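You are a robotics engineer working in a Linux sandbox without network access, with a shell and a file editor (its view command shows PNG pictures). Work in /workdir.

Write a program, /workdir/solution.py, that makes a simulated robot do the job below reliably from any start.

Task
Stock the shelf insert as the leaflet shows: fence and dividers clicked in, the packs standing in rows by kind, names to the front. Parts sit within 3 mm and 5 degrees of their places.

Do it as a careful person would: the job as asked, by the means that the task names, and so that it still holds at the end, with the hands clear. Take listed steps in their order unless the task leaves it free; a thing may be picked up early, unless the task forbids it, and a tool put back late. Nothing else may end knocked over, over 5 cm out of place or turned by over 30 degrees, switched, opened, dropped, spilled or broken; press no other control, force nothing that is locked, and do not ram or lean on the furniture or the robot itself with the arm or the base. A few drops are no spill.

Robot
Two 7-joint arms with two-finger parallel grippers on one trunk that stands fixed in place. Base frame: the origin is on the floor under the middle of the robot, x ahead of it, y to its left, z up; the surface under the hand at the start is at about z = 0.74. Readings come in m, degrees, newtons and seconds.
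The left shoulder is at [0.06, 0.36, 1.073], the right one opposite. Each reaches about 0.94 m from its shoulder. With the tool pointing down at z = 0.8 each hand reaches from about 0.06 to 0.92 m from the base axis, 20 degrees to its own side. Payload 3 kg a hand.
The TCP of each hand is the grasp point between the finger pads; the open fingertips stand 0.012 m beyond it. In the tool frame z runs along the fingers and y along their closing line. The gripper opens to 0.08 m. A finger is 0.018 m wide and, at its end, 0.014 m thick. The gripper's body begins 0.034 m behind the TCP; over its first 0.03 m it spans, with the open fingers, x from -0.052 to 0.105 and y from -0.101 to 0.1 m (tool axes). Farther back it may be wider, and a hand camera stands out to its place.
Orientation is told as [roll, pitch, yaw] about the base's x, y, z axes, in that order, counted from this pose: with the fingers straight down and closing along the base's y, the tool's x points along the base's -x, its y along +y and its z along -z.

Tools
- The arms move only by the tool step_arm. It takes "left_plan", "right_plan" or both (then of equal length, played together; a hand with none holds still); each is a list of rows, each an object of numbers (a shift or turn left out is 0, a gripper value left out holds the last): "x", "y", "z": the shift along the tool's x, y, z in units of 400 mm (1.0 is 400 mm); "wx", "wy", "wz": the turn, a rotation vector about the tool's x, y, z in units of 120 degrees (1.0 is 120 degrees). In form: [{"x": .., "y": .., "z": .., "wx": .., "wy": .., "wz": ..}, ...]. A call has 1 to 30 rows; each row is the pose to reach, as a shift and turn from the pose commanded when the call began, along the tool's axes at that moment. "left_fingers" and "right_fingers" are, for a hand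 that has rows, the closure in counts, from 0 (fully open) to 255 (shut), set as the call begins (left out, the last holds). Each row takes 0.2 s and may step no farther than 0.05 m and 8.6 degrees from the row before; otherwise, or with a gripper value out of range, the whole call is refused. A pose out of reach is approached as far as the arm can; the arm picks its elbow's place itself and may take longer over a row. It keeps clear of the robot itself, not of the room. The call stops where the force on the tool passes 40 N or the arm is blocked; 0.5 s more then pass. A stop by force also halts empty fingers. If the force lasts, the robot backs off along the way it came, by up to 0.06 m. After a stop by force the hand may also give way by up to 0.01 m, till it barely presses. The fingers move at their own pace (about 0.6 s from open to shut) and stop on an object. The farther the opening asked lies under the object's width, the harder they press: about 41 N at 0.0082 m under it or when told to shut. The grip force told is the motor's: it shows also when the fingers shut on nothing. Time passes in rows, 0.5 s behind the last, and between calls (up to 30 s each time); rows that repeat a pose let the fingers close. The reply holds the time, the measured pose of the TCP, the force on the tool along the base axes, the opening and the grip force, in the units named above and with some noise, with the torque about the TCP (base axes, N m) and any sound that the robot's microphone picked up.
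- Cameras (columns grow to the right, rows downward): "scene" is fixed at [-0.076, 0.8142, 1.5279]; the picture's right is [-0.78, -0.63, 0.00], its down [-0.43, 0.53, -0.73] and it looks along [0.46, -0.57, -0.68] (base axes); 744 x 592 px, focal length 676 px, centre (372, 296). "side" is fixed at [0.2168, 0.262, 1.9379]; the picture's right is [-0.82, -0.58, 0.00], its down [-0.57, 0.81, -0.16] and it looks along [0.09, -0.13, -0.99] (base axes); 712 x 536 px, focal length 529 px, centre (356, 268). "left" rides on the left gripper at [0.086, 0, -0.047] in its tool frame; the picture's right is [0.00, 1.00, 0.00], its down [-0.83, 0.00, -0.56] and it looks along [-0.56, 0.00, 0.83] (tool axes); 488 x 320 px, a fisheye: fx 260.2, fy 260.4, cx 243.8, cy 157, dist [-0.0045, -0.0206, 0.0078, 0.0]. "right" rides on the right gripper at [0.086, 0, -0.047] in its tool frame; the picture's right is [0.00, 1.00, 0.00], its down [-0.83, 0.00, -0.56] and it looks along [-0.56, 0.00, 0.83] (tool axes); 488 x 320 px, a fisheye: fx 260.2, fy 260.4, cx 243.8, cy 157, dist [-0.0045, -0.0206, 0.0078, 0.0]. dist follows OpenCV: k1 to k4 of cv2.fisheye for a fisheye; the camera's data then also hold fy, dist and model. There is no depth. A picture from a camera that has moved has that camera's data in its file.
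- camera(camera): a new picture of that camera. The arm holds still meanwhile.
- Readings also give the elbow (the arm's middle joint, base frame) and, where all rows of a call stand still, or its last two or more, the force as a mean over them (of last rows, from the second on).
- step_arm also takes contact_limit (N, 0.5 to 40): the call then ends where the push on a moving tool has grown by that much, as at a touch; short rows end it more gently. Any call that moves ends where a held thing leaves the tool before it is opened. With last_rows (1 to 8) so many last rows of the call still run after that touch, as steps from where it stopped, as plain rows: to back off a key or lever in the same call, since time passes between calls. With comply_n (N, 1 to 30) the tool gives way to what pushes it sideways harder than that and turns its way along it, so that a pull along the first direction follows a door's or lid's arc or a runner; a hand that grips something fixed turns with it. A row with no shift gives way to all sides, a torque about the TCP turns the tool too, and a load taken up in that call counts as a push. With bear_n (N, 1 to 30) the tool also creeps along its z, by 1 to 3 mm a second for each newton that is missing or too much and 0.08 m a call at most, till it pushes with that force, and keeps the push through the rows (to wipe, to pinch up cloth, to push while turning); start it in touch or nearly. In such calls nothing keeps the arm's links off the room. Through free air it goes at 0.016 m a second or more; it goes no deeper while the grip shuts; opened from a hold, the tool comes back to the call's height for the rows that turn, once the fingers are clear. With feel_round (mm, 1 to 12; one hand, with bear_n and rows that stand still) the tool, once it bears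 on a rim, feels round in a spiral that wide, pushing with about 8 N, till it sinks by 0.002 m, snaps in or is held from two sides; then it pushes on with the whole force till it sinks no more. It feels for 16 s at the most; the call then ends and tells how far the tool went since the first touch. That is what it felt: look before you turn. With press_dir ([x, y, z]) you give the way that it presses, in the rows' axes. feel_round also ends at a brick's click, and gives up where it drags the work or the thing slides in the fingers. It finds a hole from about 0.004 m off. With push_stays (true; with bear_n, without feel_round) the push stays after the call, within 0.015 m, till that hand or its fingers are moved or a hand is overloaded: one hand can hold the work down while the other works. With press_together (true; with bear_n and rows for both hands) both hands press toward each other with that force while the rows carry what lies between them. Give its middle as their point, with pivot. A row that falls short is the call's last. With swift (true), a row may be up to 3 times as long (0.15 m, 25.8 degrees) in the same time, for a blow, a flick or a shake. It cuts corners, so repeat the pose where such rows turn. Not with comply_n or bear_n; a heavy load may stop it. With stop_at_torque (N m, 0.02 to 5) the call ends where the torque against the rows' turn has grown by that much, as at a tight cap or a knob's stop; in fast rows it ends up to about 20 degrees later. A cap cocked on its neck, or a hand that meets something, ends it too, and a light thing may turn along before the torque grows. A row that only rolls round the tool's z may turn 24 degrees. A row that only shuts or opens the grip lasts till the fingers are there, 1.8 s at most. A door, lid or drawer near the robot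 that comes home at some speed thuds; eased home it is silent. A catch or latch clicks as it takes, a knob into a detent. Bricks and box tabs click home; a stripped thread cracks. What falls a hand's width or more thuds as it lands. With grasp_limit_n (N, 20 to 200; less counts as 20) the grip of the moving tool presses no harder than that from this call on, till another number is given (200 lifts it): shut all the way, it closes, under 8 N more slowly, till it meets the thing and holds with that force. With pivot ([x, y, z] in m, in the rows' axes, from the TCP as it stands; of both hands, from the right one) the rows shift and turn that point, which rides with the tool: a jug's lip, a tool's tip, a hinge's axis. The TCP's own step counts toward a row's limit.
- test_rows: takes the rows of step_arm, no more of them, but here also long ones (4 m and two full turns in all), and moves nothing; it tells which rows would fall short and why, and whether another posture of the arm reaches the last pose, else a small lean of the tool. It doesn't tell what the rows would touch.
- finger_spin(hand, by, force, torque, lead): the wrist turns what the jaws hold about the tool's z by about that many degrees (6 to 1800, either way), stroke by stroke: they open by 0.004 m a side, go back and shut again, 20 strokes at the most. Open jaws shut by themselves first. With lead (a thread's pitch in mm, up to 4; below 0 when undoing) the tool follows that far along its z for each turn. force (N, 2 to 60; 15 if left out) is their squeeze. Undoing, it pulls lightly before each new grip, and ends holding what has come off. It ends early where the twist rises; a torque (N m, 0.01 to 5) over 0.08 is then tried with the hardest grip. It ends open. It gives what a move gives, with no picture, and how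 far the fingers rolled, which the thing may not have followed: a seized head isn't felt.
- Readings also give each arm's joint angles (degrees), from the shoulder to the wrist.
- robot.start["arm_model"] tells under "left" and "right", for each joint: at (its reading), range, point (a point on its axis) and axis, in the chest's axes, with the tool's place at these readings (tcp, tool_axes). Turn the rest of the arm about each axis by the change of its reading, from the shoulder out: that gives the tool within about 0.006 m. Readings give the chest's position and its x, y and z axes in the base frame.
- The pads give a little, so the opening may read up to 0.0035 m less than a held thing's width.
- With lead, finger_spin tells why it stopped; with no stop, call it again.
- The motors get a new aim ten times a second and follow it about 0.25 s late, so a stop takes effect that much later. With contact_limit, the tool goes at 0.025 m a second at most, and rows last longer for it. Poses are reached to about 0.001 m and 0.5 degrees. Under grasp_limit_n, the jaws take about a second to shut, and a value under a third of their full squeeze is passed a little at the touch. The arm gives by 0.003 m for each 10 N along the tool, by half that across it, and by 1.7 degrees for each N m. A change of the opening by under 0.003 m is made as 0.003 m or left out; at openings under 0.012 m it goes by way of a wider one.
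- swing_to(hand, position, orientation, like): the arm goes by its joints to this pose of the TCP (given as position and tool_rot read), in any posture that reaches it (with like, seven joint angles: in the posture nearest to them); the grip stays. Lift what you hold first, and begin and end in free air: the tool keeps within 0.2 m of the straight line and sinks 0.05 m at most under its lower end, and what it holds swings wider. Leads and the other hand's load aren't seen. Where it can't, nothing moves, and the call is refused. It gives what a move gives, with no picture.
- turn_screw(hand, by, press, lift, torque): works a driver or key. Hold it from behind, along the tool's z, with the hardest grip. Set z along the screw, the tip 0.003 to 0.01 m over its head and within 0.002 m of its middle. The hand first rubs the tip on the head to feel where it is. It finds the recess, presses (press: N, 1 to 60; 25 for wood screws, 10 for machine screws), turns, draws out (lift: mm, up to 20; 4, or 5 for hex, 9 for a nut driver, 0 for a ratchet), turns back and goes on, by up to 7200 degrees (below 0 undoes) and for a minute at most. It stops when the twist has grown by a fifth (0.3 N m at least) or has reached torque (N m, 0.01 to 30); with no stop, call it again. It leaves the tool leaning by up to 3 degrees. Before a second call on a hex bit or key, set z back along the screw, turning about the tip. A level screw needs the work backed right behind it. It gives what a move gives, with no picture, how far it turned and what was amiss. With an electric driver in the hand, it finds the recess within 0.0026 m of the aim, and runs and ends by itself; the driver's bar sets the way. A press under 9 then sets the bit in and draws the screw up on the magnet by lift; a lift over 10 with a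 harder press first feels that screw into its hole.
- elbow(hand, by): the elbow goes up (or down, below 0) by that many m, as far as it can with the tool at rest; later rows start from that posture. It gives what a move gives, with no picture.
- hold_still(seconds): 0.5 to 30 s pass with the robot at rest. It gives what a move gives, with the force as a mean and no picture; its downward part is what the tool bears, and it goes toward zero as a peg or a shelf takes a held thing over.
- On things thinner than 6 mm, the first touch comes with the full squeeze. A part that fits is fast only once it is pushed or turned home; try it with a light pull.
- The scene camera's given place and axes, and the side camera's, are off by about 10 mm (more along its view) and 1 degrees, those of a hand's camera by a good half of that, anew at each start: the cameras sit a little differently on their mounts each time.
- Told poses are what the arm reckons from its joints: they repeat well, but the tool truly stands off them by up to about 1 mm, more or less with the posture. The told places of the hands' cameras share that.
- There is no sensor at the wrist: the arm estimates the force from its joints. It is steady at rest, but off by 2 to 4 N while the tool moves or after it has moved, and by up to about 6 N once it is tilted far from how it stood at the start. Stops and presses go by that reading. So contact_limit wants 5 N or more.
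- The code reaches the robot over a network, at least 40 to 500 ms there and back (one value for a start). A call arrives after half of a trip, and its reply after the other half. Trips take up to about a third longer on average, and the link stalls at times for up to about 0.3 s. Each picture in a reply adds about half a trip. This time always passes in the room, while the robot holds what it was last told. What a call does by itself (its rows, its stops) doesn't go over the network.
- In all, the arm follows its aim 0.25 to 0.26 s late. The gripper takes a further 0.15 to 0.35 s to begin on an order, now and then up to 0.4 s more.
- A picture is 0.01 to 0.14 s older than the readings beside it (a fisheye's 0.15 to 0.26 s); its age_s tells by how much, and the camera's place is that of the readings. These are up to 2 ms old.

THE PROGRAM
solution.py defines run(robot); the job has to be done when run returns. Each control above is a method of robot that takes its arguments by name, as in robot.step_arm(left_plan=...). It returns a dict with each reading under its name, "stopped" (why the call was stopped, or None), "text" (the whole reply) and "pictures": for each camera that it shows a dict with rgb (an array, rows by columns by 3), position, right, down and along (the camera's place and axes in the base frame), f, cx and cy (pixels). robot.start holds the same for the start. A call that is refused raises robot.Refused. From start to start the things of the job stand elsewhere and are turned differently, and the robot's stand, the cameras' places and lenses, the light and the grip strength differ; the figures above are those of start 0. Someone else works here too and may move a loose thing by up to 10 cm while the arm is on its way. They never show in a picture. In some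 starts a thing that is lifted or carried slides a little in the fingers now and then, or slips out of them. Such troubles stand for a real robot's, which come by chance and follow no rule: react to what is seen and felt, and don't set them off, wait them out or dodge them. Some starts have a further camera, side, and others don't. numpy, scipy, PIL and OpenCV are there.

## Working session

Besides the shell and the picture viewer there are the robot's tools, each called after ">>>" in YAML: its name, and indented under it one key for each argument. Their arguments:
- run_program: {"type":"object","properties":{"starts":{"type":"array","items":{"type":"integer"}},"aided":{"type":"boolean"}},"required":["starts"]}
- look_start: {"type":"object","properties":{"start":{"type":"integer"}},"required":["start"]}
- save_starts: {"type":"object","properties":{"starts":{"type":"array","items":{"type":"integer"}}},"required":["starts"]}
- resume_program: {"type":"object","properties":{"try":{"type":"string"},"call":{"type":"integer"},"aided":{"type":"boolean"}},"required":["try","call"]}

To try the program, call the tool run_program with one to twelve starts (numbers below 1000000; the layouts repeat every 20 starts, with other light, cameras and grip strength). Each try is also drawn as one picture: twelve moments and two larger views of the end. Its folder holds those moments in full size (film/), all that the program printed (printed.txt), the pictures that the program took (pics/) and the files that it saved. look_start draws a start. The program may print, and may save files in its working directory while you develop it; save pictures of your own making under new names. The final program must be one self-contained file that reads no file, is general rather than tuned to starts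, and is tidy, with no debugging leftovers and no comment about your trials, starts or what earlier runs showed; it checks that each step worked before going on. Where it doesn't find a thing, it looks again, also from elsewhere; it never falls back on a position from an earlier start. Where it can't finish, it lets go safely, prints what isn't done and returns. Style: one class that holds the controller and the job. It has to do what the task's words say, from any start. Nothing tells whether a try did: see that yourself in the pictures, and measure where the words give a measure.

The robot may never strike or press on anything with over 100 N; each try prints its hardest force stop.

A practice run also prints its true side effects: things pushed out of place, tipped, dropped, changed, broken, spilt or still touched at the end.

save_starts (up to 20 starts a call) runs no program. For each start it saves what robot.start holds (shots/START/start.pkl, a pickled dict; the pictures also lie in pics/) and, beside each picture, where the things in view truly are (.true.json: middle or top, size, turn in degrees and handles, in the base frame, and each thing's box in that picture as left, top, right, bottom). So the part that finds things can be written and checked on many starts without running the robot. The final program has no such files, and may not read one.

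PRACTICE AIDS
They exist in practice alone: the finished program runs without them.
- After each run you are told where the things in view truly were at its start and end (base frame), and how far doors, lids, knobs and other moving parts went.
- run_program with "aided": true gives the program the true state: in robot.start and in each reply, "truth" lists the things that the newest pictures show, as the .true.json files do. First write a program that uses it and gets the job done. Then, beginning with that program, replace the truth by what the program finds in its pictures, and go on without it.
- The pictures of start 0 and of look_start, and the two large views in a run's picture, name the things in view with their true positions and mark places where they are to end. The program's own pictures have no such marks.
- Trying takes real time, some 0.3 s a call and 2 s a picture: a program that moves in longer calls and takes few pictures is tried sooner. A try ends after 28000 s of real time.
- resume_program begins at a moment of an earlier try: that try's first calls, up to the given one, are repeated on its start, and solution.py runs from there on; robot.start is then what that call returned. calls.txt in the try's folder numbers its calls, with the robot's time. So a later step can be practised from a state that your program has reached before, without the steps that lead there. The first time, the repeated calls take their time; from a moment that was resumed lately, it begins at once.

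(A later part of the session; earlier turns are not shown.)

```bash
cd /workdir; cat src/d_arm.py
```

```text
    # ------------------------------------------------------------------ arms

    def tool(self, hand):
        return self.footing[hand] @ self.pose(self.reading[hand + '_position'], self.reading[hand + '_tool_rot']) @ DOWN

    def lifted(self, hand, height):
        """The tool's pose, brought straight to a height."""
        return self.raised(self.tool(hand), height - self.tool(hand)[2, 3])

    def opening(self, hand):
        return self.reading[hand + '_width']

    @staticmethod
    def shoulder(hand):
        return SHOULDER * (1, SIDES[hand], 1)

    def bearings(self, hand, poses, roll=0):
        """For tool poses: the bearing from the shoulder, the yaw, and the wrist's roll from the middle of its range.

        Of the rolls that come to the same, it is the one nearest to the given roll.
        """
        offset = poses[..., :2, 3] - self.shoulder(hand)[:2]
        bearing = np.arctan2(offset[..., 1], offset[..., 0])
        yaw = np.arctan2(-poses[..., 1, 0] - poses[..., 0, 1], poses[..., 1, 1] - poses[..., 0, 0])
        return bearing, yaw, roll + (SIDES[hand] * (yaw - bearing) + np.pi / 4 - roll + np.pi) % (2 * np.pi) - np.pi

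    def station(self, hand, pose, roll=0):
        """A tool pose as radius and bearing from the shoulder, height, lean about x and y, and the wrist's roll."""
        bearing, yaw, roll = self.bearings(hand, pose, roll)
        lean = self.between(self.pose(turn=(0, 0, np.degrees(yaw))) @ DOWN, pose)[3:5]
        return np.array((np.linalg.norm((pose[:3, 3] - self.shoulder(hand))[:2]), bearing, pose[2, 3], *lean, roll))

    def here(self, hand):
        return self.station(hand, self.tool(hand), np.radians(self.reading[hand + '_joint angles'][6] + 45))

    def route(self, hand, stations, step, turn):
        """Tool poses through the stations, at most step m and turn degrees apart, with a rest at each."""
        poses = []
        for start, end in zip(stations, stations[1:]):
            radius, bearing, height, lean_x, lean_y, roll = end - start
            length = np.linalg.norm((radius, bearing * max(start[0], end[0]), height))
            angle = np.degrees(abs(bearing + SIDES[hand] * roll) + np.hypot(lean_x, lean_y))
            for radius, bearing, height, lean_x, lean_y, roll in np.linspace(
                    start, end, int(max(length / step, angle / turn)) + 2)[1:]:
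                at = (*self.shoulder(hand)[:2] + radius * np.array((np.cos(bearing), np.sin(bearing))), height)
                upright = self.pose(at, (0, 0, np.degrees(bearing + SIDES[hand] * (roll - np.pi / 4)))) @ DOWN
                poses.append(self.nudged(upright, (0, 0, 0, lean_x, lean_y, 0)))
            poses.append(poses[-1])
        return poses

    def rows(self, hand, poses):
        """The rows that lead through tool poses.  Their turns go on past half a turn, as the arm follows them literally."""
        back, steps = np.linalg.inv(self.tool(hand)), [np.zeros(6)]
        for pose in poses:
            step = self.between(np.eye(4), back @ pose)
            turns = [step[3:] + self.unit(step[3:]) * 2 * np.pi * laps for laps in (0, -1, 1)]
            steps.append(np.r_[step[:3], min(turns, key=lambda turn: np.linalg.norm(turn - steps[-1][3:]))])
        scaled = steps[1:] / np.repeat((0.4, np.radians(120)), 3)
        return {hand + '_plan': [dict(zip(('x', 'y', 'z', 'wx', 'wy', 'wz'), row)) for row in scaled.tolist()]}

    def strain(self, hand, poses):
        """A quick guess at how awkward tool poses are for an arm: above 1, they are hardly in reach."""
        stretch = np.linalg.norm(poses[..., :3, 3] - 0.21 * poses[..., :3, 2] - self.shoulder(hand), axis=-1)
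        return np.maximum(np.abs(stretch - 0.545) / 0.255, np.abs(self.bearings(hand, poses)[2]) / np.pi)

    def reaches(self, hand, stations):
        """Whether the arm can follow the way through the stations from where it is."""
        for step in 0.04, 0.06, 0.09, 0.14, 0.3:
            poses = self.route(hand, [self.here(hand), *stations], step, step * 200)
            poses = [pose for pose, following in zip(poses, poses[1:] + [None]) if pose is not following]
            if len(poses) <= 30:
                break
        try:
            text = self.robot.test_rows(**self.rows(hand, poses))['text']
            if 'every row' not in text: self.log('unreached', len(poses), text[text.find('(row'):][:60])
            return 'every row is in reach' in text
        except self.robot.Refused:
            return False

    def note(self, reply):
        self.reading = reply
        if self.held:
            self.held.pose = self.tool(self.held.hand) @ np.linalg.inv(self.held.grip.pose)

    def check_grip(self):
        """Raise if what was held has left the fingers."""
        thing = self.held
        if thing and (self.opening(thing.hand) < max(thing.width - 0.008, thing.width / 2)
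                      or 'left the tool' in str(self.reading['stopped'])):
            self.held = None
            self.forget(thing)
            self.log('SLIP', thing.kind, thing.pose[:3, 3].round(3), 'from', thing.taken_from[:3, 3].round(3))
            raise RuntimeError(f'the {thing.kind} slipped out of the fingers')

    def drive(self, hand, stations, step=0.04, **options):
        """Go through the stations.  Tells whether the way was gone to its end; with a contact_limit it may end early."""
        poses = self.route(hand, [self.here(hand), *stations], step, 6 if self.held else 8)
        for first in range(0, len(poses) - 1, 21):
            part = poses[first:first + 22]
            self.note(self.robot.step_arm(**self.rows(hand, part), **options))
            self.heard += self.reading['text']
            self.check_grip()
            if self.reading['stopped'] and 'contact_limit' in options:
                return False
            if self.reading['stopped']:
                raise RuntimeError(f'the {hand} arm was stopped: {self.reading["stopped"]}')
            if 'out of reach' in self.reading['text'] and np.abs(self.between(self.tool(hand), part[-1])[:3]).max() > 0.003:
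                raise RuntimeError(f'the {hand} arm fell short' + str(self.reading[hand + '_joint angles']) + self.reading['text'].split('arm can')[-1][:50])
        return True

    def move(self, hand, pose, step=0.02, then=(), **options):
        """Go straight to a pose nearby, and then to further ones."""
        return self.drive(hand, [self.station(hand, each, self.here(hand)[5]) for each in (pose, *then)], step, **options)

    @staticmethod
    def jaws(hand, opening):
        return {hand + '_fingers': int(round(255 * (1 - min(opening / 0.08, 1))))}

    def set_jaws(self, hand, opening, **options):
        """Open or shut the fingers, and wait until they stand still."""
        for _ in range(6):
            before = self.opening(hand)
            self.note(self.robot.step_arm(**{hand + '_plan': [{}] * 2}, **self.jaws(hand, opening), **options))
            now = self.opening(hand)
            if abs(now - opening) < 0.001 or abs(now - before) < 0.0005 and self.reading[hand + '_gripper_force'] > 15:
                break

    @staticmethod
    def skin(box, spacing):
        """Points all over the surface of a box, given in mm."""
        ends = np.reshape(box, (3, 2))
        points = np.array(list(product(*(np.linspace(*pair, int(np.ptp(pair) / spacing) + 2) for pair in ends))))
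        return points[(points[..., None] == ends).any((1, 2))] / 1000

    def hand_points(self, opening):
        """Points on the two fingers, and on the rest of the hand, in the tool's axes."""
        finger = self.finger_skin + (0, opening / 2, 0)
        return np.vstack((finger, finger * (1, -1, 1))), self.body_skin

    def room(self, poses, points, things):
        """How far points that ride on the tool stay from everything at these poses."""
        return self.clearance(np.vstack([self.apply(pose, points) for pose in poses]), things).min()

    def obstacles(self, hand, load=None):
        other = self.other(hand)
        return self.but(load) + self.hand_parts(self.tool(other), self.opening(other))

    def way(self, hand, start, pose, load=None, grip=None):
        """Stations from a station to a pose: up as far as needed to pass over everything, across and down."""
        end = self.station(hand, pose)
        points = np.vstack(self.hand_points(0.08))[::3]
        if load:
            points = np.vstack((points, self.apply(np.linalg.inv(grip), np.vstack((load.model.corners, load.model.points[:200])))))
        things = self.obstacles(hand, load)
        for height in np.arange(SAFE_Z, 1.25, 0.012):
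            ends = [np.r_[station[:2], max(station[2], height), station[3:]] for station in (start, end)]
            poses = self.route(hand, [ends[0], *ends], 0.025, 10)
            lowest = min((points @ pose[2, :3]).min() + pose[2, 3] for pose in poses)
            if lowest > SAFE_Z and self.room(poses, points, things) > 0.011:
                break
        return [ends[0]] * int(ends[0][2] > start[2]) + [ends[1]] + [end] * int(ends[1][2] > end[2])

    def load(self, hand):
        return self.held if self.held and self.held.hand == hand else None

    def way_to(self, hand, pose):
        """The way from where a hand is, with what it holds, to a pose."""
        load = self.load(hand)
        return self.way(hand, self.here(hand), pose, load, load and load.grip.pose)

    def travel(self, hand, pose, **options):
        self.drive(hand, self.way_to(hand, pose), **options)

    def park(self, hand):
        """Take an arm out of the way, into its usual posture; by its joints if it cannot get there otherwise."""
        if hand in self.parked:
            return
        pose = self.pose((0.38, 0.5 * SIDES[hand], 1.2)) @ DOWN
        rises = [[self.station(hand, self.lifted(hand, height), self.here(hand)[5])] for height in (1.12, 1.05, 0.98)
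                 if height > self.tool(hand)[2, 3]]
        if stations := next((way for way in (self.way_to(hand, pose), *rises) if self.reaches(hand, way)), None):
            self.drive(hand, stations, **{} if self.load(hand) else self.jaws(hand, 0.08))
        odd = np.abs(np.subtract(self.reading[hand + '_joint angles'], PARKED_JOINTS)).max() > 25
        if odd and self.tool(hand)[2, 3] > SAFE_Z + 0.05:
            try:
                self.note(self.robot.swing_to(hand=hand, position=pose[:3, 3].tolist(), orientation=[0, 0, 0],
                                              like=list(PARKED_JOINTS)))
            except self.robot.Refused:
                print(f'The {hand} arm keeps its posture.')
            self.check_grip()
        self.parked.add(hand)

    def use(self, hand):
        """Give one arm the room over the table, unless the other holds something out to it."""
        if not self.load(self.other(hand)):
            self.park(self.other(hand))
        self.parked.discard(hand)

    @staticmethod
    def other(hand):
        return 'left' if hand == 'right' else 'right'

    def nearer(self, point):
        return min(SIDES, key=lambda hand: np.linalg.norm(point - self.shoulder(hand)))

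    # ------------------------------------------------------------------ looking

    def look(self, hand):
        picture = self.robot.camera(camera=hand)['pictures'][hand]
        return self.develop(hand, picture, [part for side in SIDES for part in self.hand_parts(self.tool(side), self.opening(side))])

    def facing(self, point, distance, tilt, yaw):
        """The tool pose whose camera looks at a point, tilted from straight down toward the direction yaw."""
        pose = self.pose(point, (0, CAMERA_TILT - tilt, yaw)) @ DOWN
        along = np.array((-np.sin(np.radians(CAMERA_TILT)), 0, np.cos(np.radians(CAMERA_TILT))))
        return pose @ self.pose(-distance * along - CAMERA_AT)

    def look_from(self, hand, poses):
        """Take a picture from the first of the poses that is clear and in reach."""
        self.use(hand)
        points = np.vstack(self.hand_points(0.08))
        fit = (pose for pose in poses if self.strain(hand, pose) < 1 and self.room([pose], points, self.things) > 0.02)
        for pose in islice(fit, 6):
            stations = self.way_to(hand, pose)
            if self.reaches(hand, stations):
                self.drive(hand, stations, **self.jaws(hand, 0.08))
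                return [self.look(hand)]
        return []

    def look_around(self, hand, point, distance):
        """Take pictures of a point from several sides."""
        views, bearing = [], np.degrees(self.bearings(hand, self.pose(point))[0])
        for yaw in bearing + SIDES[hand] * np.array((60, -45, -150)):
            views += self.look_from(hand, [self.facing(point, distance + more, tilt, yaw + off) for more, off, tilt
                                           in product((0, 0.08), (0, -25, 25), (32, 45, 15))])
        return views

    def orbit(self, hand, insert):
        """Take pictures of the insert from all sides."""
        point = insert.pose[:3, 3] + (-0.02, 0, 0.01)
        return [view for distance, tilt, yaw in ORBIT
                for view in self.look_from(hand, [self.facing(point, distance, tilt, yaw * SIDES[hand])])]

    def survey(self, hand):
        """Take pictures of a hand's half of the table."""
        self.use(hand)
        views, side = [], SIDES[hand]
        for (x, y), distance, tilt, yaw in SURVEY:
            self.travel(hand, self.facing((x, y * side, TABLE_Z), distance, tilt, yaw * side), **self.jaws(hand, 0.08))
            views.append(self.look(hand))
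        return views
```

```bash
cd /workdir; cat src/e_plan.py
```

```text
    # ------------------------------------------------------------------ the map of things

    @property
    def insert(self):
        return next(thing for thing in self.things if thing.kind == 'insert')

    def but(self, thing):
        return [other for other in self.things if other is not thing]

    def loose(self):
        """The things that may move without notice."""
        return [thing for thing in self.but(self.held) if thing.kind in STEPS and not thing.clicked]

    def forget(self, thing):
        self.things, self.last_seen, self.searched = self.but(thing), thing.pose[:3, 3], False

    def in_insert(self, pose, margin=0):
        return (np.abs((np.linalg.inv(self.insert.pose) @ pose)[:2, 3]) < self.insert.model.high[:2] + margin).all()

    def remeasure(self, thing, views):
        """Measure a known thing anew, if the views show its place, or forget it if it is gone.  Tells if it is kept."""
        self.explain(views, thing)
        if self.rating(thing, views).shown < 0.05:
            return True
        before = thing.pose
        if self.measure(thing, views).seen:
            return True
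        self.log('GONE', thing.kind, before[:3, 3].round(3), thing.marks)
        thing.pose = before
        self.forget(thing)
        return False

    def recheck(self, views):
        """Forget the loose things that the views should show and do not.  Tells whether all are still there."""
        self.explain(views)
        count = len(self.things)
        for thing in self.loose():
            rating = self.rating(thing, views)
            if rating.shown > 0.12 and rating.agreement < 0.35:
                self.log('UNSEEN', thing.kind, thing.pose[:3, 3].round(3), rating.agreement, rating.shown)
                self.forget(thing)
        return len(self.things) == count

    def watch_insert(self, view):
        """Note if a view shows that the insert has moved.  Tells whether it has stayed."""
        insert, before = self.insert, self.insert.pose
        if self.match_edges(insert, view, 4)[3] < 40:
            return True
        share = self.fit(insert, [view], LEVEL)
        shift, insert.pose = np.linalg.norm(self.between(before, insert.pose)[:3]), before
        self.log('watch', round(share, 2), round(shift * 1000, 1))
        self.anchored &= share > 0.3 and shift < 0.004
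        return self.anchored

    def anchor(self):
        """Measure the insert anew from all sides, and let what is in it follow if it has moved.  Gives the views."""
        insert, before, found = self.insert, self.insert.pose, []
        views = [view for hand in SIDES for view in self.orbit(hand, insert)]
        contents = [(thing, np.linalg.inv(before) @ thing.pose) for thing in self.but(insert) if self.in_insert(thing.pose)]

        def settle(pose):
            insert.pose = pose
            for thing, seat in contents:
                thing.pose = pose @ seat

        for spread in 0, 0.006, 0.012, 0.025, 0.05, 0.05:
            if spread:
                self.explain(views, insert)
            settle(self.evolve(insert.model, before[None], views, LEVEL * np.repeat((spread, 3 * spread), 3)) if spread else before)
            found.append((self.fit(insert, views, LEVEL), insert.pose))
            if found[-1][0] > 0.75:
                break
        share, pose = max(found, key=lambda pair: pair[0])
        settle(pose if share > 0.45 else before)
        self.log('anchor', len(views), len(found), round(share, 2), (self.between(before, pose)[[0, 1, 5]] * (1000, 1000, 57.3)).round(2), self.truth_error(insert))
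        if share <= 0.45:
            raise RuntimeError('the insert was not found')
        self.anchored = True
        return views

    def find_in_lanes(self, views):
        """See whether packs that are not on the map stand in their places, or a white one lies in a lane."""
        for kind in LANES:
            for place in self.open_places(kind) if self.missing(kind) else ():
                thing = self.new_thing(kind, self.insert.pose @ place)
                self.explain(views)
                near = self.best_views(views, thing.pose[:3, 3], 4)
                found = self.trial(thing, near, thing.pose, LEVEL, 0.003, 0)
                if found.seen and found.gain > 0.35 * found.shown and found.mark > 0.3 and self.missing(kind):
                    self.things.append(thing)
        for roll in (90, -90) * self.missing('day'):
            thing = self.new_thing('day', self.insert.pose @ self.pose((0, 0, FLOOR + self.models['day'].high[1]), (roll, 0, 0)))
            self.explain(views)
            near = self.best_views(views, thing.pose[:3, 3], 14)
            score = self.match_face(thing, near, 0.135, np.arange(0, 360, 5))
            self.log('lying', roll, score, thing.pose[:3, 3].round(3), self.rating(thing, near))
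            if score > MATCH and self.rating(thing, near).gain > 0 and self.missing('day'):
                self.things.append(thing)

    def find_all(self):
        """Look for the things whose places are not known: near where one was last seen, then everywhere."""
        point = np.r_[self.last_seen[:2], TABLE_Z + 0.03]
        hand, views = self.nearer(point), self.anchor() if self.in_insert(self.pose(point), 0.03) else []
        sources = [lambda: self.look_around(hand, point, 0.3), lambda: self.survey(hand),
                   lambda: self.survey(self.other(hand))]
        for source in sources:
            views += source()
            self.recheck(views)
            for thing in self.loose():
                if np.linalg.norm(thing.pose[:3, 3] - point) < 0.16:
                    self.remeasure(thing, self.best_views(views, thing.pose[:3, 3], 4))
            self.find_in_lanes(views)
            self.search(views, source is sources[-1])
            if not any(map(self.missing, COUNTS)):
                break
        self.searched = True

    # ------------------------------------------------------------------ places

    def places(self, kind):
        """Where the things of a kind belong, in the insert's axes, from the front to the back."""
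        height = self.models[kind].high[2]
        if kind == 'fence':
            return [self.pose((0, -0.0915, GROOVE + height))]
        if kind == 'divider':
            return [self.pose((x, 0.019, GROOVE + height), (0, 0, 90)) for x in (-0.057, 0.057)]
        x, pitch = LANES[kind]
        return [self.pose((x, 0.0153 + (row - (COUNTS[kind] - 1) / 2) * pitch, FLOOR + height))
                for row in range(COUNTS[kind])]

    def likenesses(self, kind, place):
        """The poses in which a thing fills a place: fence and dividers fit either way round."""
        return [place @ self.pose(turn=(0, 0, turn)) for turn in ((0,) if kind in LANES else (0, 180))]

    def miss(self, thing, place):
        """By how many m and degrees a thing misses a place."""
        steps = [self.between(thing.pose, self.insert.pose @ pose) for pose in self.likenesses(thing.kind, place)]
        return np.linalg.norm(steps[0][:3]), np.degrees(min(np.linalg.norm(step[3:]) for step in steps))

    def place_of(self, thing, tolerance=NEARLY):
        """The place that a thing fills, or None."""
        if thing.kind in LANES or thing.clicked:
            for place in self.places(thing.kind):
                if np.less(self.miss(thing, place), NEARLY if thing.clicked else tolerance).all():
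                    return place
        return None

    def open_places(self, kind):
        filled = [self.place_of(thing) for thing in self.but(self.held) if thing.kind == kind]
        return [place for place in self.places(kind) if not any(np.array_equal(place, other) for other in filled)]

    def on_table(self, thing, pose):
        outline = self.apply(pose, thing.model.corners)[:, :2]
        return ((outline > self.table[0] + 0.025) & (outline < self.table[1] - 0.025)).all()

    def spare_places(self, thing, hand, posture, shun=None):
        """Poses, in the insert's axes, in which to set a thing down on the table in a posture, with their costs.

        They keep away from other things, from the table's rim and, above all, from the thing to shun.
        """
        taken = np.vstack([self.apply(other.pose, other.model.points[:200])[:, :2] for other in self.but(thing)])
        spots = np.array(list(product(*(np.arange(low + 0.08, high - 0.08, 0.02) for low, high in self.table.T))))
        free = cKDTree(taken).query(spots)[0]
        away = {side: np.linalg.norm(spots - self.shoulder(side)[:2], axis=1) for side in SIDES}
        rim = np.minimum(spots - self.table[0], self.table[1] - spots).min(1)
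        worth = (4 * np.minimum(free, 0.15) + 3 * np.minimum(rim, 0.22)
                 - np.abs(away[hand] - 0.52) - 0.5 * away[self.other(hand)] - 0.6)
        worth[(free < 0.06) | (away[hand] > 0.76)] = -np.inf
        if shun:
            worth[np.linalg.norm(spots - shun.pose[:2, 3], axis=1) < shun.model.radius + NEIGHBOURHOOD + 0.02] = -np.inf
        goals = []
        while len(goals) < 60 and np.isfinite(worth.max()):
            spot = spots[worth.argmax()]
            for yaw in range(0, 360, 30):
                pose = self.pose(turn=(0, 0, yaw)) @ posture
                pose[:3, 3] = *spot, TABLE_Z - (thing.model.corners @ pose[2, :3]).min()
                outline = self.apply(pose, np.vstack((thing.model.corners, thing.model.points[:100])))[:, :2]
                if self.on_table(thing, pose) and np.linalg.norm(outline[:, None] - taken[::3], axis=2).min() > 0.03:
                    cost = self.random.uniform(0, 0.3 * thing.tries + self.setbacks) - 2 * worth.max()
                    goals.append((np.linalg.inv(self.insert.pose) @ pose, cost))
            worth[np.linalg.norm(spots - spot, axis=1) < 0.07] = -np.inf
        return goals

    # ------------------------------------------------------------------ planning

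    def grips(self, kind, final):
        """Ways to hold a thing, as tool poses in its axes.  It may be taken askew, as the fingers set it straight.

        For the final move it is held from above.  A fence or divider is held by its blade, or else by its foot.
        """
        half, pack = self.models[kind].high, kind in LANES
        if final:
            shifts, angles = (0, 0.012) if pack else (0, 0.03, 0.06), (0, 12, -12, 24, -24)
        else:
            shifts, angles = (0, 0.024) if pack else (0, 0.06, 0.8 * half[0]), range(0, 360, 15)
        for axis in (1,) if final else (1, 2):
            foot = axis == 2 and not pack
            width = 2 * half[axis] if pack else FOOT if foot else BLADE
            depths = (0.0053,) if foot else (0.016, 0.011) if not pack else (0.02, 0.015, 0.01) if final else (0.026, 0.018, 0.012)
            for angle, sense, shift, depth in product(angles, (1, -1), {*shifts, *np.negative(shifts)}, depths):
                closing, aim = np.eye(3)[axis] * sense, np.array((shift, 0, foot * (FOOT / 2 - half[2])))
                along = np.eye(3)[0] * np.sin(np.radians(angle)) - np.eye(3)[3 - axis] * np.cos(np.radians(angle))
                entry = ((half + np.sign(along) * aim) / (np.abs(along) + 1e-9)).min()
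                pose = np.eye(4)
                pose[:3] = np.transpose((np.cross(closing, along), closing, along, aim - along * (entry - depth + TIP)))
                for skew in (0,) if foot or pack and final else (0, 8, -8, 16, -16):
                    cost = abs(shift) * 8 - depth * 30 + abs(skew) / (8 if pack else 15) + self.random.uniform(0, 0.4) * self.setbacks
                    yield SimpleNamespace(pose=pose, taken=pose @ self.pose(turn=(skew, 0, 0)), width=width, depth=depth,
                                          cost=cost, openings={})

    def hand_fits(self, pose, opening, things):
        """Whether the hand can come to a pose along its fingers without touching anything."""
        fingers, body = self.hand_points(opening)
        poses = [pose @ self.pose((0, 0, -back)) for back in (0, 0.025, 0.05)]
        return self.room(poses, fingers, things) > 0.0005 and self.room(poses, body, things) > 0.004

    def pick_opening(self, thing, grip, things):
        """How far to open the fingers to come around a thing among others, or None if there is no room for this grip."""
        if (self.room([thing.pose @ grip.taken], self.body_skin, [thing]) > 0.003
                and self.room([thing.pose @ grip.pose], self.hand_points(grip.width + 0.002)[0], [thing]) > 0):
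            for opening in np.minimum(grip.width + np.array((0.018, 0.009)), 0.08):
                if self.hand_fits(thing.pose @ grip.taken, opening, things):
                    return opening
        return None

    def release_pose(self, thing, grip, goal):
        """The tool pose at which to let go of a thing at a goal, or None if there is no room.

        The packs in a lane stand too close for a finger to pass between.  So a pack is set on its edge, leaning
        away from its neighbour, and rocks upright as the fingers leave.  Failing that, it is let go a little higher.
        """
        goal, half, opening = self.insert.pose @ goal, thing.model.high, grip.width + RELEASE
        others, in_lane = self.but(thing), thing.kind in LANES and self.in_insert(goal)
        near = [other for other in others if np.linalg.norm((other.pose - goal)[:3, 3]) < other.model.radius + 0.1]
        body = thing.model.points[thing.model.points[:, 2] > 0.008 - half[2]]
        lifts = np.arange(0, 0.015, 0.001) if in_lane and grip.depth < 0.011 else (0,)
        for lift, lean in product(lifts, LEANS if in_lane else (0,)):
            edge = self.pose((0, -np.sign(lean) * half[1], -half[2]))
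            pose = goal @ edge @ self.pose((0, 0, lift), (lean, 0, 0)) @ np.linalg.inv(edge)
            if self.room([pose @ grip.pose], self.hand_points(opening)[0], near) > 0.0008 and (
                    not in_lane or self.room([pose], body, near) > 0.001):
                return pose @ grip.pose if self.hand_fits(pose @ grip.pose, opening, others) else None
        return None

    def effort(self, hand, poses):
        """What it costs to bring the tool to poses; leaning it to point back at the shoulder costs most."""
        lean, strain = np.degrees(np.arccos(np.clip(-poses[..., 2, 2], -1, 1))), self.strain(hand, poses)
        outward = (self.unit(poses[..., :2, 3] - self.shoulder(hand)[:2]) * poses[..., :2, 2]).sum(-1)
        return np.where((lean < 76) & (strain < 1.05), strain ** 4 + lean / 25 + (lean / 45) ** 2 * (1 - outward), np.inf)

    def may_take(self, hand, thing, grip):
        """Whether a hand has room for a grip."""
        if hand not in grip.openings:
            things = self.obstacles(hand, thing) if self.held else self.but(thing)
            grip.openings[hand] = self.pick_opening(thing, grip, things)
        return grip.openings[hand] is not None

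    def carries(self, hand, thing, grip, pose):
        """Whether an arm reaches a thing with a grip and can then bring the tool to a pose."""
        self.use(hand)
        pick = thing.pose @ grip.taken
        stations = self.way_to(hand, pick @ self.pose((0, 0, -HOVER)))
        stations.append(self.station(hand, pick, stations[-1][5]))
        return self.reaches(hand, stations + self.way(hand, stations[-1], pose, thing, grip.pose))

    def plan(self, thing, goals, final=False):
        """The easiest way to take a thing to one of the goals, which are given for each hand with their costs."""
        grips, options = list(self.grips(thing.kind, final)), []
        for hand in filter(goals.get, goals):
            poses, costs = (np.array(column) for column in zip(*goals[hand]))
            for grip in grips:
                cost = grip.cost + self.effort(hand, thing.pose @ grip.taken)
                if cost < np.inf:
                    totals = cost + costs + self.effort(hand, self.insert.pose @ poses @ grip.pose)
                    options += [(totals[index], hand, grip, poses[index]) for index in np.argsort(totals)[:12]
                                if totals[index] < np.inf]
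        clear = (option for option in sorted(options, key=lambda option: option[0])
                 if self.may_take(option[1], thing, option[2]) and self.release_pose(thing, *option[2:]) is not None)
        for tests, (cost, hand, grip, goal) in enumerate(islice(clear, 24 if final else 60)):
            if self.carries(hand, thing, grip, self.release_pose(thing, grip, goal)):
                self.log('plan', hand, round(cost, 2), tests, grip.width, grip.depth, grip.pose[:3, 3].round(3), (thing.pose @ grip.taken)[:3, 2].round(2), self.release_pose(thing, grip, goal)[:3, 2:].T.round(3))
                return SimpleNamespace(hand=hand, grip=grip, goal=goal, final=final)
        self.log('no plan', final, len(options))
        return None

    def plan_final(self, thing):
        """A way to take a thing straight to its place, if its turn has come."""
        places = self.open_places(thing.kind)
        if not places or any(map(self.open_places, STEPS[:STEPS.index(thing.kind)])):
            return None
        place = places[0] if thing.kind in LANES else min(places, key=lambda place: self.miss(thing, place)[0])
        return self.plan(thing, dict.fromkeys(SIDES, [(pose, 0) for pose in self.likenesses(thing.kind, place)]), True)

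    def plan_aside(self, thing, posture, hands=SIDES, shun=None):
        return self.plan(thing, {hand: self.spare_places(thing, hand, posture, shun) for hand in hands})

    def plan_slide(self, thing, goal):
        """A way to press two fingertips on a thing, behind its middle if it is tall, and to slide it to a goal."""
        length = thing.pose[:2, 0 if abs(thing.pose[2, 0]) < 0.8 else 2]
        frame = self.pose(thing.pose[:3, 3], (0, 0, np.degrees(np.arctan2(length[1], length[0]))))
        trailing = -0.006 * np.clip((goal - thing.pose)[:3, 3] @ frame[:3, 1] / 0.002, -1, 1) * (thing.kind in LANES)
        above = (frame @ self.pose((0, trailing, 0.1)))[:3, 3]
        top = 0.1 - self.trace(above, np.array([(0, 0, -1.0)]), [thing])[0][0]
        starts = [frame @ self.pose((0, trailing, top + TIP), (0, 0, turn)) @ DOWN for turn in (90, -90)]
        nearer = self.nearer(above)
        for hand, start in sorted(product(SIDES, starts), key=lambda pair: self.effort(*pair) + (pair[0] != nearer)):
            end = goal @ np.linalg.inv(thing.pose) @ start
            poses = [self.nudged(start, self.between(start, end) * share) for share in (0, 0.5, 1)]
            if self.effort(hand, start) < np.inf and all(self.hand_fits(pose, SLIDING_GAP, self.but(thing)) for pose in poses):
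                self.use(hand)
                stations = self.way_to(hand, start)
                if self.reaches(hand, stations + [self.station(hand, end, stations[-1][5])]):
                    return SimpleNamespace(hand=hand, start=start, end=end)
        return None

    def plan_drag(self, thing):
        """A way to slide a thing to where there is room for the fingers around it."""
        others, skin = self.but(thing), np.vstack((thing.model.corners, thing.model.points[:500]))
        grips = [grip for grip in self.grips(thing.kind, False) if (thing.pose @ grip.taken)[2, 2] < -0.9
                 and self.pick_opening(thing, grip, [])]
        points = skin[self.apply(thing.pose, skin)[:, 2] > self.apply(thing.pose, skin)[:, 2].min() + 0.003]
        squeeze = min(self.room([thing.pose], points, others), 0.002) - 0.001
        for spare, distance, turn, bearing in product((0.024, 0.011), (0.008, 0.015, 0.025, 0.04, 0.06, 0.09), (0, 0.3, -0.3),
                                                      np.radians(range(0, 360, 30))):
            step = np.array((distance * np.cos(bearing), distance * np.sin(bearing), 0, 0, 0, turn))
            poses = [self.nudged(thing.pose, step * share) for share in (0.2, 0.4, 0.6, 0.8, 1)]
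            if (self.on_table(thing, poses[-1]) and self.room(poses, points, others) > squeeze
                    and any(self.hand_fits(poses[-1] @ grip.taken, grip.width + spare, others) for grip in grips)
                    and (plan := self.plan_slide(thing, poses[-1]))):
                return plan
        return None

    def plan_handover(self, thing):
        """A way to hold a thing out in the air, so that the other hand can take it from its top side."""
        grips = list(self.grips(thing.kind, False))
        seconds = [grip for grip in grips if grip.pose[2, 2] < -0.45 and grip.depth > 0.015 and grip.pose[0, 3] != 0
                   and np.array_equal(grip.pose, grip.taken)]
        airs = np.tile(self.pose(HANDOVER_AT), (1500, 1, 1))
        airs[:, :3, :3] = Rotation.from_quat(self.random.normal(size=(len(airs), 4))).as_matrix()

        def efforts(hand, grip):
            tools = airs @ grip.pose
            return self.effort(hand, tools) + np.where(SIDES[hand] * tools[:, 1, 2] < -0.3, 0, np.inf)

        options = []
        for hand in SIDES:
            takes = np.array([efforts(self.other(hand), second) + second.cost for second in seconds])
            for grip in grips:
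                cost = grip.cost + self.effort(hand, thing.pose @ grip.taken)
                if cost < np.inf and self.may_take(hand, thing, grip):
                    totals = 2 * cost + efforts(hand, grip) + takes
                    options += [(row.min(), hand, grip, second, airs[row.argmin()]) for row, second in zip(totals, seconds)
                                if row.min() < np.inf and grip.pose[0, 3] * second.pose[0, 3] < 0]

        def apart(grip, second, air):
            parts = self.hand_parts(air @ grip.pose, grip.width)
            return self.room([air @ second.pose], np.vstack(self.hand_points(second.width + 0.018)), parts) > 0.012

        clear = (option for option in sorted(options, key=lambda option: option[0]) if apart(*option[2:]))
        for tests, (cost, hand, grip, second, air) in enumerate(islice(clear, 40)):
            if self.carries(hand, thing, grip, air @ grip.pose):
                self.log('handover', hand, round(cost, 2), tests, grip.width, grip.depth, grip.pose[:3, 2:].T.round(3), second.pose[:3, 2:].T.round(3), (air @ grip.pose)[:3, 2].round(2), (air @ second.pose)[:3, 2].round(2))
                return SimpleNamespace(hand=hand, grip=grip, air=air)
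        self.log('no handover', len(options))
        return None
```

```bash
cd /workdir; cat src/f_job.py; cat dbg.py; cat xi.py
```

```text
    # ------------------------------------------------------------------ handling

    def confirm(self, thing, views, new):
        """Measure a thing in the views.  Raises if the new ones among them show that it, or another, is gone."""
        if not self.recheck(new) or not self.remeasure(thing, views):
            raise RuntimeError('something is not where it was')

    def examine(self, thing, least=1):
        """Look closely at a thing, at least so many times: where it is and which way it faces.  Gives the views."""
        hand, point = self.nearer(thing.pose[:3, 3]), thing.pose[:3, 3]
        length = thing.pose[:2, 0 if abs(thing.pose[2, 0]) < 0.8 else 2]
        across, views, seen_from = np.degrees(np.arctan2(length[1], length[0])) + 90, [], []
        tilts = (42, 30) if thing.kind in LANES and self.place_of(thing) is None else (20, 32)
        for turns in (0, 180), (180, 0, 145, -145, 35, -35), (90, -90, 55, -55, 125, -125), (-90, 90, -55, 55):
            poses = [self.facing(point, 0.15 + 1.1 * thing.model.radius + more, tilt, across + turn)
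                     for more, tilt, turn in product((0, 0.06), tilts, turns)]
            poses = [pose for pose in poses if all(pose[:2, 1] @ other[:2, 1] < 0.9 for other in seen_from)]
            new = self.look_from(hand, sorted(poses, key=lambda pose: self.strain(hand, pose) > 0.85))
            if not new:
                continue
            views, seen_from = views + new, seen_from + [self.tool(hand)]
            self.confirm(thing, views, new)
            read, due = self.read_print(thing.model, thing.pose, views)
            upright = thing.pose[2, 2] > 0.99 and read >= 0.15 * due
            margin = self.orient(thing, views, upright)
            self.log('examine', thing.kind, thing.marks, margin, self.truth_error(thing, self.in_insert(thing.pose)))
            if margin > 0.025 and len(views) >= max(least, 1 if upright and thing.kind in LANES else 2):
                thing.margin = 0.03
                break
        return views

    def feel(self, hand, pose, step=0.02):
        """Go toward a pose nearby until something is in the way.  Gives the distance that is left."""
        for _ in range(2):
            self.move(hand, pose, step, contact_limit=8)
            left = np.linalg.norm(self.between(self.tool(hand), pose)[:3])
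            if left < 0.003:
                break
        return left

    def withdraw(self, hand):
        self.move(hand, self.tool(hand) @ self.pose((0, 0, -HOVER)))

    def enclose(self, hand, pose, grip):
        """Bring the open fingers around a thing.  If they are hardly wider than it, they feel for it from above."""
        tight = grip.openings[hand] < grip.width + 0.004
        for shift in (0, 0.0008, -0.0008, 0.0016, -0.0016, 0.0024, -0.0024) if tight else (0,):
            aim = pose @ self.pose((0, shift, 0))
            self.move(hand, self.raised(aim, 0.034) if tight else aim @ self.pose((0, 0, -0.036)))
            if self.feel(hand, aim) < (max(0.003, grip.depth - 0.012) if tight else 0.003):
                grip.pose = grip.pose @ self.pose((0, 0, (np.linalg.inv(aim) @ self.tool(hand))[2, 3] * tight))
                return True
            self.log('short', shift, self.between(self.tool(hand), pose)[:3].round(4), self.reading[hand + '_force'], self.reading[hand + '_moment'])
        return False

    def pick(self, thing, plan, views):
        """Take a thing as planned, from where it rests or from the other hand, after a last look at it."""
        hand, grip, planned, giver = plan.hand, plan.grip, thing.pose, self.held and self.held.hand
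        opening = grip.openings[hand]
        self.travel(hand, thing.pose @ grip.taken @ self.pose((0, 0, -HOVER)), **self.jaws(hand, opening))
        view = self.look(hand)
        if giver:
            self.explain([view], thing)
            if not self.measure(thing, [view]).sure:
                thing.pose = planned
        else:
            self.confirm(thing, [view], [view])
            if np.linalg.norm(self.between(planned, thing.pose)[:3]) > 0.012:
                raise RuntimeError(f'the {thing.kind} has moved')
            self.confirm(thing, [view] + views, [])
        self.log('hover', thing.marks, self.truth_error(thing), (self.between(planned, thing.pose) * np.repeat((1000, 57.3), 3)).round(1))
        blocked = not self.enclose(hand, thing.pose @ grip.taken, grip)
        if not blocked:
            self.set_jaws(hand, 0, grasp_limit_n=30 if thing.kind in LANES else 200)
        if blocked or not max(0.001, grip.width - 0.005) < self.opening(hand) < grip.width + 0.007:
            self.log('width', self.opening(hand))
            self.set_jaws(hand, opening)
            self.withdraw(hand)
            raise RuntimeError(f'the fingers did not take the {thing.kind}')
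        if giver:
            self.set_jaws(giver, thing.grip.openings[giver])
        else:
            thing.taken_from = thing.pose
        self.log('took', self.opening(hand))
        thing.hand, thing.width, thing.grip, thing.slides = hand, self.opening(hand), grip, 0
        self.held, self.inspected = thing, False
        if giver:
            self.withdraw(giver)
            self.park(giver)

    def aim(self, goal):
        """The tool pose at which to let go of the held thing at a goal."""
        pose = self.release_pose(self.held, self.held.grip, goal)
        if pose is None:
            raise RuntimeError(f'there is no room to set the {self.held.kind} down')
        return pose

    def click_in(self, goal):
        """Lower the held fence or divider into its groove and press it home.  A divider comes from the front."""
        thing, hand = self.held, self.held.hand
        seat, forward = self.aim(goal), -self.insert.pose[:3, 1] * 0.004 * (thing.kind == 'divider')
        self.move(hand, self.raised(seat, 0.055))
        if not self.watch_insert(self.look(hand)):
            raise RuntimeError('the insert has moved')
        self.anchored = False
        for along, across in SEARCH:
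            pose = self.nudged(seat, (*(self.insert.pose @ goal)[:3, :2] @ (along, across), 0, 0, 0))
            above, self.heard = self.nudged(pose, (*forward, 0, 0, 0)), ''
            self.move(hand, self.lifted(hand, seat[2, 3] + 0.05), then=[self.raised(above, 0.05)])
            if self.move(hand, self.raised(above, 0.021), 0.004, contact_limit=7):
                self.move(hand, self.raised(pose, 0.02), 0.002)
                self.move(hand, self.raised(pose, -0.002), 0.003, contact_limit=7)
            height = self.tool(hand)[2, 3] - seat[2, 3]
            self.log('touch', along, across, round(height, 4), self.reading[hand + '_force'], self.truth_error(self.held, True))
            if height < 0.018:
                self.move(hand, self.raised(pose, -0.014), 0.002, contact_limit=28)
                self.log('press', self.reading[hand + '_force'], 'snap' in self.heard, round(self.tool(hand)[2, 3] - seat[2, 3], 4))
                if 'snap' in self.heard:
                    thing.clicked = True
                    return
        raise RuntimeError(f'the {thing.kind} does not click in')

    def put(self, goal, final=False):
        """Carry the held thing to a goal, set it down there and check how it stands."""
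        thing, hand, pose = self.held, self.held.hand, self.aim(goal)
        stations = self.way_to(hand, pose)
        self.drive(hand, stations[:-1] or stations, 0.03)
        if final and thing.kind in BLADES:
            self.click_in(goal)
        else:
            if self.feel(hand, self.raised(pose, 0.004)) > 0.008:
                self.last_seen, self.searched = pose[:3, 3], False
                raise RuntimeError(f'something is in the way of the {thing.kind}')
            self.move(hand, pose if final else self.raised(pose, -0.002), 0.002, contact_limit=8)
            self.log('down', round(self.tool(hand)[2, 3] - pose[2, 3], 4))
        self.held, thing.pose = None, self.insert.pose @ goal
        self.set_jaws(hand, thing.grip.width + RELEASE)
        self.withdraw(hand)
        if not thing.clicked:
            view = self.look(hand)
            self.remeasure(thing, [view])
            if final:
                self.watch_insert(view)
        self.log('PUT', thing.kind, thing.marks, np.round(self.miss(thing, goal), 4), self.truth_error(thing, True), self.truth_miss(thing, goal))

    def put_aside(self):
        """Set the held thing down on a free part of the table, upright or as it was taken."""
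        thing, hand = self.held, self.held.hand
        goals = self.spare_places(thing, hand, np.eye(4))
        if thing.taken_from[2, 2] < 0.99:
            goals += [(goal, cost + 4) for goal, cost in self.spare_places(thing, hand, self.levelled(thing, thing.taken_from))]
        goals.sort(key=lambda goal: goal[1] + self.effort(hand, self.insert.pose @ goal[0] @ thing.grip.pose))
        for _ in range(2):
            self.use(hand)
            clear = ((goal, pose) for goal, _ in goals if (pose := self.release_pose(thing, thing.grip, goal)) is not None)
            for goal, pose in islice(clear, 30):
                if self.reaches(hand, self.way_to(hand, pose)):
                    return self.put(goal)
            self.park(hand)
        self.use(hand)
        self.put(np.linalg.inv(self.insert.pose) @ thing.taken_from)

    def hand_over(self, thing, plan, views):
        """Stand a thing up by passing it from one hand to the other."""
        self.pick(thing, plan, views)
        self.drive(plan.hand, self.way_to(plan.hand, plan.air @ plan.grip.pose), 0.03)
        onward = self.plan_aside(thing, np.eye(4), [self.other(plan.hand)])
        if not onward:
            raise RuntimeError(f'the other hand cannot take the {thing.kind}')
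        self.pick(thing, onward, [])
        self.put_aside()

    def slide(self, thing, plan):
        """Move a thing over what it rests on, with the fingertips pressed on it."""
        hand, way, soft = plan.hand, self.between(plan.start, plan.end), thing.kind in SOFT
        thing.slides += 1
        self.travel(hand, self.raised(plan.start, 0.008), **self.jaws(hand, SLIDING_GAP))
        self.move(hand, self.raised(plan.start, -0.008), 0.002 if soft else 0.0012, contact_limit=7)
        height = self.tool(hand)[2, 3] - plan.start[2, 3]
        self.log('slide', (way * np.repeat((1000, 57.3), 3)).round(1), round(height, 4), self.reading[hand + '_force'])
        if abs(height) > 0.005:
            self.withdraw(hand)
            raise RuntimeError(f'the {thing.kind} does not lie as it seemed to')
        end = self.nudged(plan.end, (*self.unit(way[:2]) * LOST_MOTION, height - PRESS[soft], 0, 0, 0))
        self.move(hand, self.raised(plan.start, height - PRESS[soft]), max(0.0012, np.linalg.norm(way[:2]) / 12),
                  [end, end, self.raised(end, 0.009)], contact_limit=32)
        thing.pose = plan.end @ np.linalg.inv(plan.start) @ thing.pose
        self.withdraw(hand)
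        self.remeasure(thing, [self.look(hand)])
        self.log('SLID', thing.marks, self.truth_error(thing), *([np.round(self.miss(thing, place), 4), self.truth_miss(thing, place)] if (place := self.place_of(thing)) is not None else []))

    # ------------------------------------------------------------------ the job

    def get_bearings(self):
        """Survey the table, calibrate both cameras on the insert and find everything else."""
        self.mount = dict.fromkeys(SIDES, np.eye(4))
        views = {'left': self.survey('left')}
        self.find_table(views['left'])
        insert = self.find_insert('left', views['left'])
        for hand in SIDES:
            views[hand] = (views.get(hand) or self.survey(hand)) + self.orbit(hand, insert)
        poses = {}
        for hand in SIDES:
            share = self.calibrate(hand, views[hand], insert)
            self.log('calibrated', share, self.truth_error(insert))
            if share < 0.65:
                raise RuntimeError('the insert was not found')
            poses[hand] = insert.pose
        self.footing = {hand: insert.pose @ np.linalg.inv(poses[hand]) for hand in SIDES}
        views, self.things = views['left'] + views['right'], [insert]
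        self.find_table(views)
        self.find_leaflet(views)
        self.search(views)
        self.searched = not any(map(self.missing, COUNTS))

    def in_place(self, thing):
        """Whether a thing needs no more correction; the more it has had, the less is asked."""
        return self.place_of(thing, np.multiply(EXACTLY, 1 + 0.12 * thing.slides)) is not None or thing.slides > 5

    def next_thing(self):
        """What to handle next: whatever is amiss in the insert, else a thing of the kind whose turn it is."""
        waiting = [thing for thing in self.loose() if not self.in_place(thing)]
        amiss = [thing for thing in waiting if self.in_insert(thing.pose)]
        if amiss:
            return max(amiss, key=lambda thing: thing.pose[2, 3] + (self.place_of(thing) is None))
        for kind in filter(self.open_places, STEPS):
            goal = (self.insert.pose @ self.open_places(kind)[0])[:3, 3]
            return min((thing for thing in waiting if thing.kind == kind), default=None, key=lambda thing: (
                thing.pose[2, 2] < 0.99, thing.tries, np.linalg.norm(thing.pose[:3, 3] - goal)))
        return None

    def stock(self, thing):
        """Bring a thing to its place or, failing that, a step nearer to it."""
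        self.log('==', thing.kind, thing.pose[:3, 3].round(3), self.reading['time'], 'pic', self.n)
        thing.tries += 1
        views = self.examine(thing, 2 if self.in_insert(thing.pose) else 1)
        if (place := self.place_of(thing)) is not None:
            if not self.in_place(thing):
                if not (plan := self.plan_slide(thing, self.insert.pose @ place)):
                    thing.slides += 1
                    raise RuntimeError(f'there is no room to set the {thing.kind} right')
                self.slide(thing, plan)
            return
        plan = self.plan_final(thing) or self.plan_aside(thing, np.eye(4))
        if not plan:
            for hand in SIDES:
                self.park(hand)
            plan = self.plan_final(thing) or self.plan_aside(thing, np.eye(4))
        rest = self.settled(thing, thing.pose)
        if not plan and thing.pose[2, 2] < 0.99:
            if handover := self.plan_handover(thing):
                return self.hand_over(thing, handover, views)
            plan = self.plan_aside(thing, self.levelled(thing, thing.pose))
        if not plan:
            drag = rest is not None and (thing.pose[2, 2] < 0.99 or self.in_insert(rest)) and self.plan_drag(thing)
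            return self.slide(thing, drag) if drag else self.make_room(thing)
        self.pick(thing, plan, [view for view in views if view.hand == plan.hand or thing.kind not in LANES])
        self.put(plan.goal, plan.final)

    def make_room(self, thing):
        """Move a neighbour away from a thing that the hands cannot get at."""
        for other in sorted(self.loose(), key=lambda other: np.linalg.norm((other.pose - thing.pose)[:2, 3])):
            if (other is not thing and other.pose[2, 2] > 0.99 and not self.in_insert(other.pose)
                    and np.linalg.norm((other.pose - thing.pose)[:2, 3]) < thing.model.radius + NEIGHBOURHOOD):
                views = self.examine(other)
                if plan := self.plan_aside(other, np.eye(4), shun=thing):
                    self.pick(other, plan, views)
                    return self.put(plan.goal)
        raise RuntimeError(f'there is no way to take the {thing.kind}')

    def inspect(self):
        """Look at the stocked insert and measure everything in it once more."""
        self.anchor()
        views = []
        for kind in LANES:
            point = (self.insert.pose @ self.places(kind)[COUNTS[kind] // 2])[:3, 3]
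            views += self.look_around(self.nearer(point), point, 0.26)
        for thing in self.loose():
            before = thing.pose
            if self.remeasure(thing, self.best_views(views, thing.pose[:3, 3] + (0, 0, 0.03), 4)):
                self.log('final', thing.kind, thing.marks, (self.between(before, thing.pose)[:2] * 1000).round(1), self.truth_error(thing, True), self.in_place(thing))

    def recover(self):
        """After a trouble: get the hands clear and set down what is held."""
        self.check_grip()
        for hand in SIDES:
            if hand not in self.parked and not self.load(hand):
                if self.tool(hand)[2, 3] < SAFE_Z + 0.12 or self.held:
                    self.attempt(self.withdraw, hand)
                self.park(hand)
        if self.held:
            self.put_aside()

    def advance(self):
        """Take the next step of the job.  Tells whether there was one left."""
        if not self.things:
            self.get_bearings()
        elif not self.searched:
            self.find_all()
        elif not self.anchored:
            self.anchor()
        elif thing := self.next_thing():
            self.stock(thing)
            self.setbacks = 0
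        elif any(map(self.open_places, STEPS)):
            self.setbacks, self.searched = self.setbacks + 3, False
        elif not self.inspected:
            self.inspect()
            self.inspected = True
        else:
            return False
        return True

    def let_go(self):
        """Lower what is still held until it rests on something, and leave it there."""
        if thing := self.held:
            lowest = self.apply(thing.pose, thing.model.corners)[:, 2].min()
            self.feel(thing.hand, self.raised(self.tool(thing.hand), TABLE_Z - lowest))
            self.held = None
            self.set_jaws(thing.hand, thing.grip.width + RELEASE)
            self.withdraw(thing.hand)

    def attempt(self, action, *arguments, **options):
        """Carry out an action.  Gives what it gives, or the trouble that cut it short."""
        try:
            return action(*arguments, **options)
        except (RuntimeError, self.robot.Refused) as trouble:
            print(f'Trouble: {trouble}.')
            self.log('TROUBLE', str(trouble)[:110], self.reading['time'], 'pic', self.n)
            self.setbacks += 1
            return trouble

    def run(self):
        outcome = True
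        for _ in range(ROUNDS):
            outcome = self.attempt(self.recover if isinstance(outcome, Exception) else self.advance)
            if outcome is False or self.setbacks > 9:
                break
        self.attempt(self.let_go)
        for hand in SIDES:
            self.attempt(self.park, hand)
        for kind in STEPS:
            done = sum(thing.kind == kind and self.place_of(thing, ALLOWED) is not None for thing in self.things)
            print(f'{kind}: {done} of {COUNTS[kind]} in place' + ('.' if done == COUNTS[kind] else '; the rest is not done.'))


def run(robot):
    Stocker(robot).run()


# ======== development additions
import pickle, traceback, time as _time
KIND={'small day pack':'day','small night pack':'night','slim liner carton':'liner','front fence':'fence','lane divider':'divider','shelf insert':'insert'}
def _fmt(x):
    if isinstance(x,np.ndarray): return '['+' '.join(_fmt(v) for v in x.tolist())+']'
    if isinstance(x,(tuple,list)): return '('+' '.join(_fmt(v) for v in x)+')'
    if isinstance(x,(float,np.floating)): return '%.4g'%x
    return str(x)
class Spy:
    def __init__(s,r,o): s.r=r; s.o=o; s.start=r.start; s.Refused=r.Refused
    def __getattr__(s,n):
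        f=getattr(s.r,n)
        def g(**k):
            s.o.calls+=1; rep=f(**k)
            if 'truth' in rep: s.o.see_truth(rep['truth'])
            if 'passed its limit' in str(rep.get('stopped')): s.o.log('FORCE',rep['time'],[f.name for f in traceback.extract_stack()[-6:-1]])
            if 'thud' in rep.get('text',''): s.o.log('THUD',rep.get('time'))
            return rep
        return g
class Dev(Stocker):
    def __init__(s,robot):
        s.T=[]; s.fresh=[]; s.lines=open('log.txt','w'); s.shots=[]; s.n=0; s.calls=0; s.states={}
        super().__init__(Spy(robot,s)); s.see_truth(robot.start.get('truth',[]))
    def see_truth(s,tr):
        s.fresh=[t for t in tr if t['name'] in KIND]
        for t in s.fresh:
            if t['name']=='shelf insert': s.TI=t
    def log(s,*a): print(*map(_fmt,a),file=s.lines,flush=True)
    def log2(s,*a):
        if not a[2] and a[4][2]>.25 or s.reading['time']>200: s.log(' guess',*a)
    def look(s,hand):
        v=super().look(hand); s.n+=1
        s.shots.append(dict(hand=hand,pic=v.lens,tool=s.tool(hand),other=(s.tool(s.other(hand)),s.opening(s.other(hand))),width=s.opening(hand),truth=s.fresh,time=s.reading['time'],things=[(t.kind,t.pose.copy(),t is s.held) for t in s.things],mount=s.mount[hand].copy(),footing=s.footing[hand]))
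        return v
    KEEP=('mount','balance','table','things','last_seen','parked','searched','inspected','setbacks','anchored','TI','footing')
    def advance(s):
        for t in s.things: t.model=None
        s.states[s.calls]=pickle.dumps({k:getattr(s,k) for k in s.KEEP if hasattr(s,k)})
        for t in s.things: t.model=s.models[t.kind]
        if s.reading['time']>3200: s.log('CAP'); print('capped'); return False
        s.log('call',s.calls); return super().advance()
    def restore(s,run,call):
        s.__dict__.update(pickle.loads(pickle.load(open(f'/workdir/runs/{run}/states.pkl','rb'))[call])); s.calls=call
        for t in s.things: t.model=s.models[t.kind]
    def tr(s,thing):
        c=[t for t in s.fresh if KIND[t['name']]==thing.kind]
        return min(c,key=lambda t:np.linalg.norm(t['centre']-thing.pose[:3,3])) if c else None
    def truth_error(s,thing,rel=False):
        t=s.tr(thing)
        if t is None: return ''
        d=thing.pose[:3,3]-t['centre']
        if rel: d[:2]-=s.insert.pose[:2,3]-s.TI['centre'][:2]
        if thing.kind=='insert': d[2]=0
        y=np.degrees(np.arctan2(thing.pose[1,0],thing.pose[0,0]))-t['yaw']-90*(thing.kind=='divider'); m=360 if thing.kind in LANES else 180
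        return 'err'+_fmt(np.r_[d*1000,(y+m/2)%m-m/2].round(1))+('tilt%s'%t['tilt'] if t['tilt'] else '')
    def truth_miss(s,thing,goal):
        t=s.tr(thing)
        if t is None: return ''
        g=(s.pose((*s.TI['centre'][:2],.74),(0,0,s.TI['yaw']))@goal)[:3,3]
        return 'TRUE'+_fmt(np.r_[(t['centre']-g)*1000,t['yaw'],t['tilt']].round(1))
def print(*a,**k):
    if 'file' in k or not (str(a[0]).startswith('Trouble') or str(a[0]).endswith('in place.')): __import__('builtins').print(*a,**k)
def run(robot):
    s=Dev(robot); import os; s.log(os.getcwd()); t0=_time.process_time()
    try: (experiment(s) if 'experiment' in globals() else s.run())
    except BaseException: s.log(traceback.format_exc()); print(traceback.format_exc()[-200:])
    s.log('end',s.reading['time'],s.n,_time.process_time()-t0); pickle.dump(s.shots,open('shots.pkl','wb')); pickle.dump(s.states,open('states.pkl','wb'))
def experiment(s):
    import os
    n=int(os.getcwd().split('start')[1]); rng=np.random.default_rng(n); put=s.put
    todo=set(rng.choice(np.arange(2,13),3,replace=False).tolist()); count=[0]
    def put2(goal,final=False):
        t=s.held
        if final and t.kind in LANES:
            index=1+sum(o.kind in LANES and o is not t and s.place_of(o) is not None for o in s.things)
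            if index in todo:
                todo.discard(index); hand=t.hand; st=s.way_to(hand,s.aim(goal))[:-1]
                poses=s.route(hand,[s.here(hand),*st],.01,3); inv=np.linalg.inv(t.grip.pose)
                over=[p for p in poses if s.in_insert(p@inv,0.0) and p[2,3]>SAFE_Z]
                if over:
                    p=over[rng.integers(len(over))]
                    s.drive(hand,st[:-1]+[s.station(hand,p,st[-1][5])],.03)
                    s.held=None; s.set_jaws(hand,.08); s.forget(t)
                    s.log('#### drop',index,t.kind,(np.linalg.inv(s.insert.pose)@t.pose)[:3,3].round(3),round(np.degrees(np.arctan2(t.pose[1,0],t.pose[0,0]))),s.reading['time'])
                    raise RuntimeError('dropped')
        return put(goal,final)
    s.put=put2; s.run()
```

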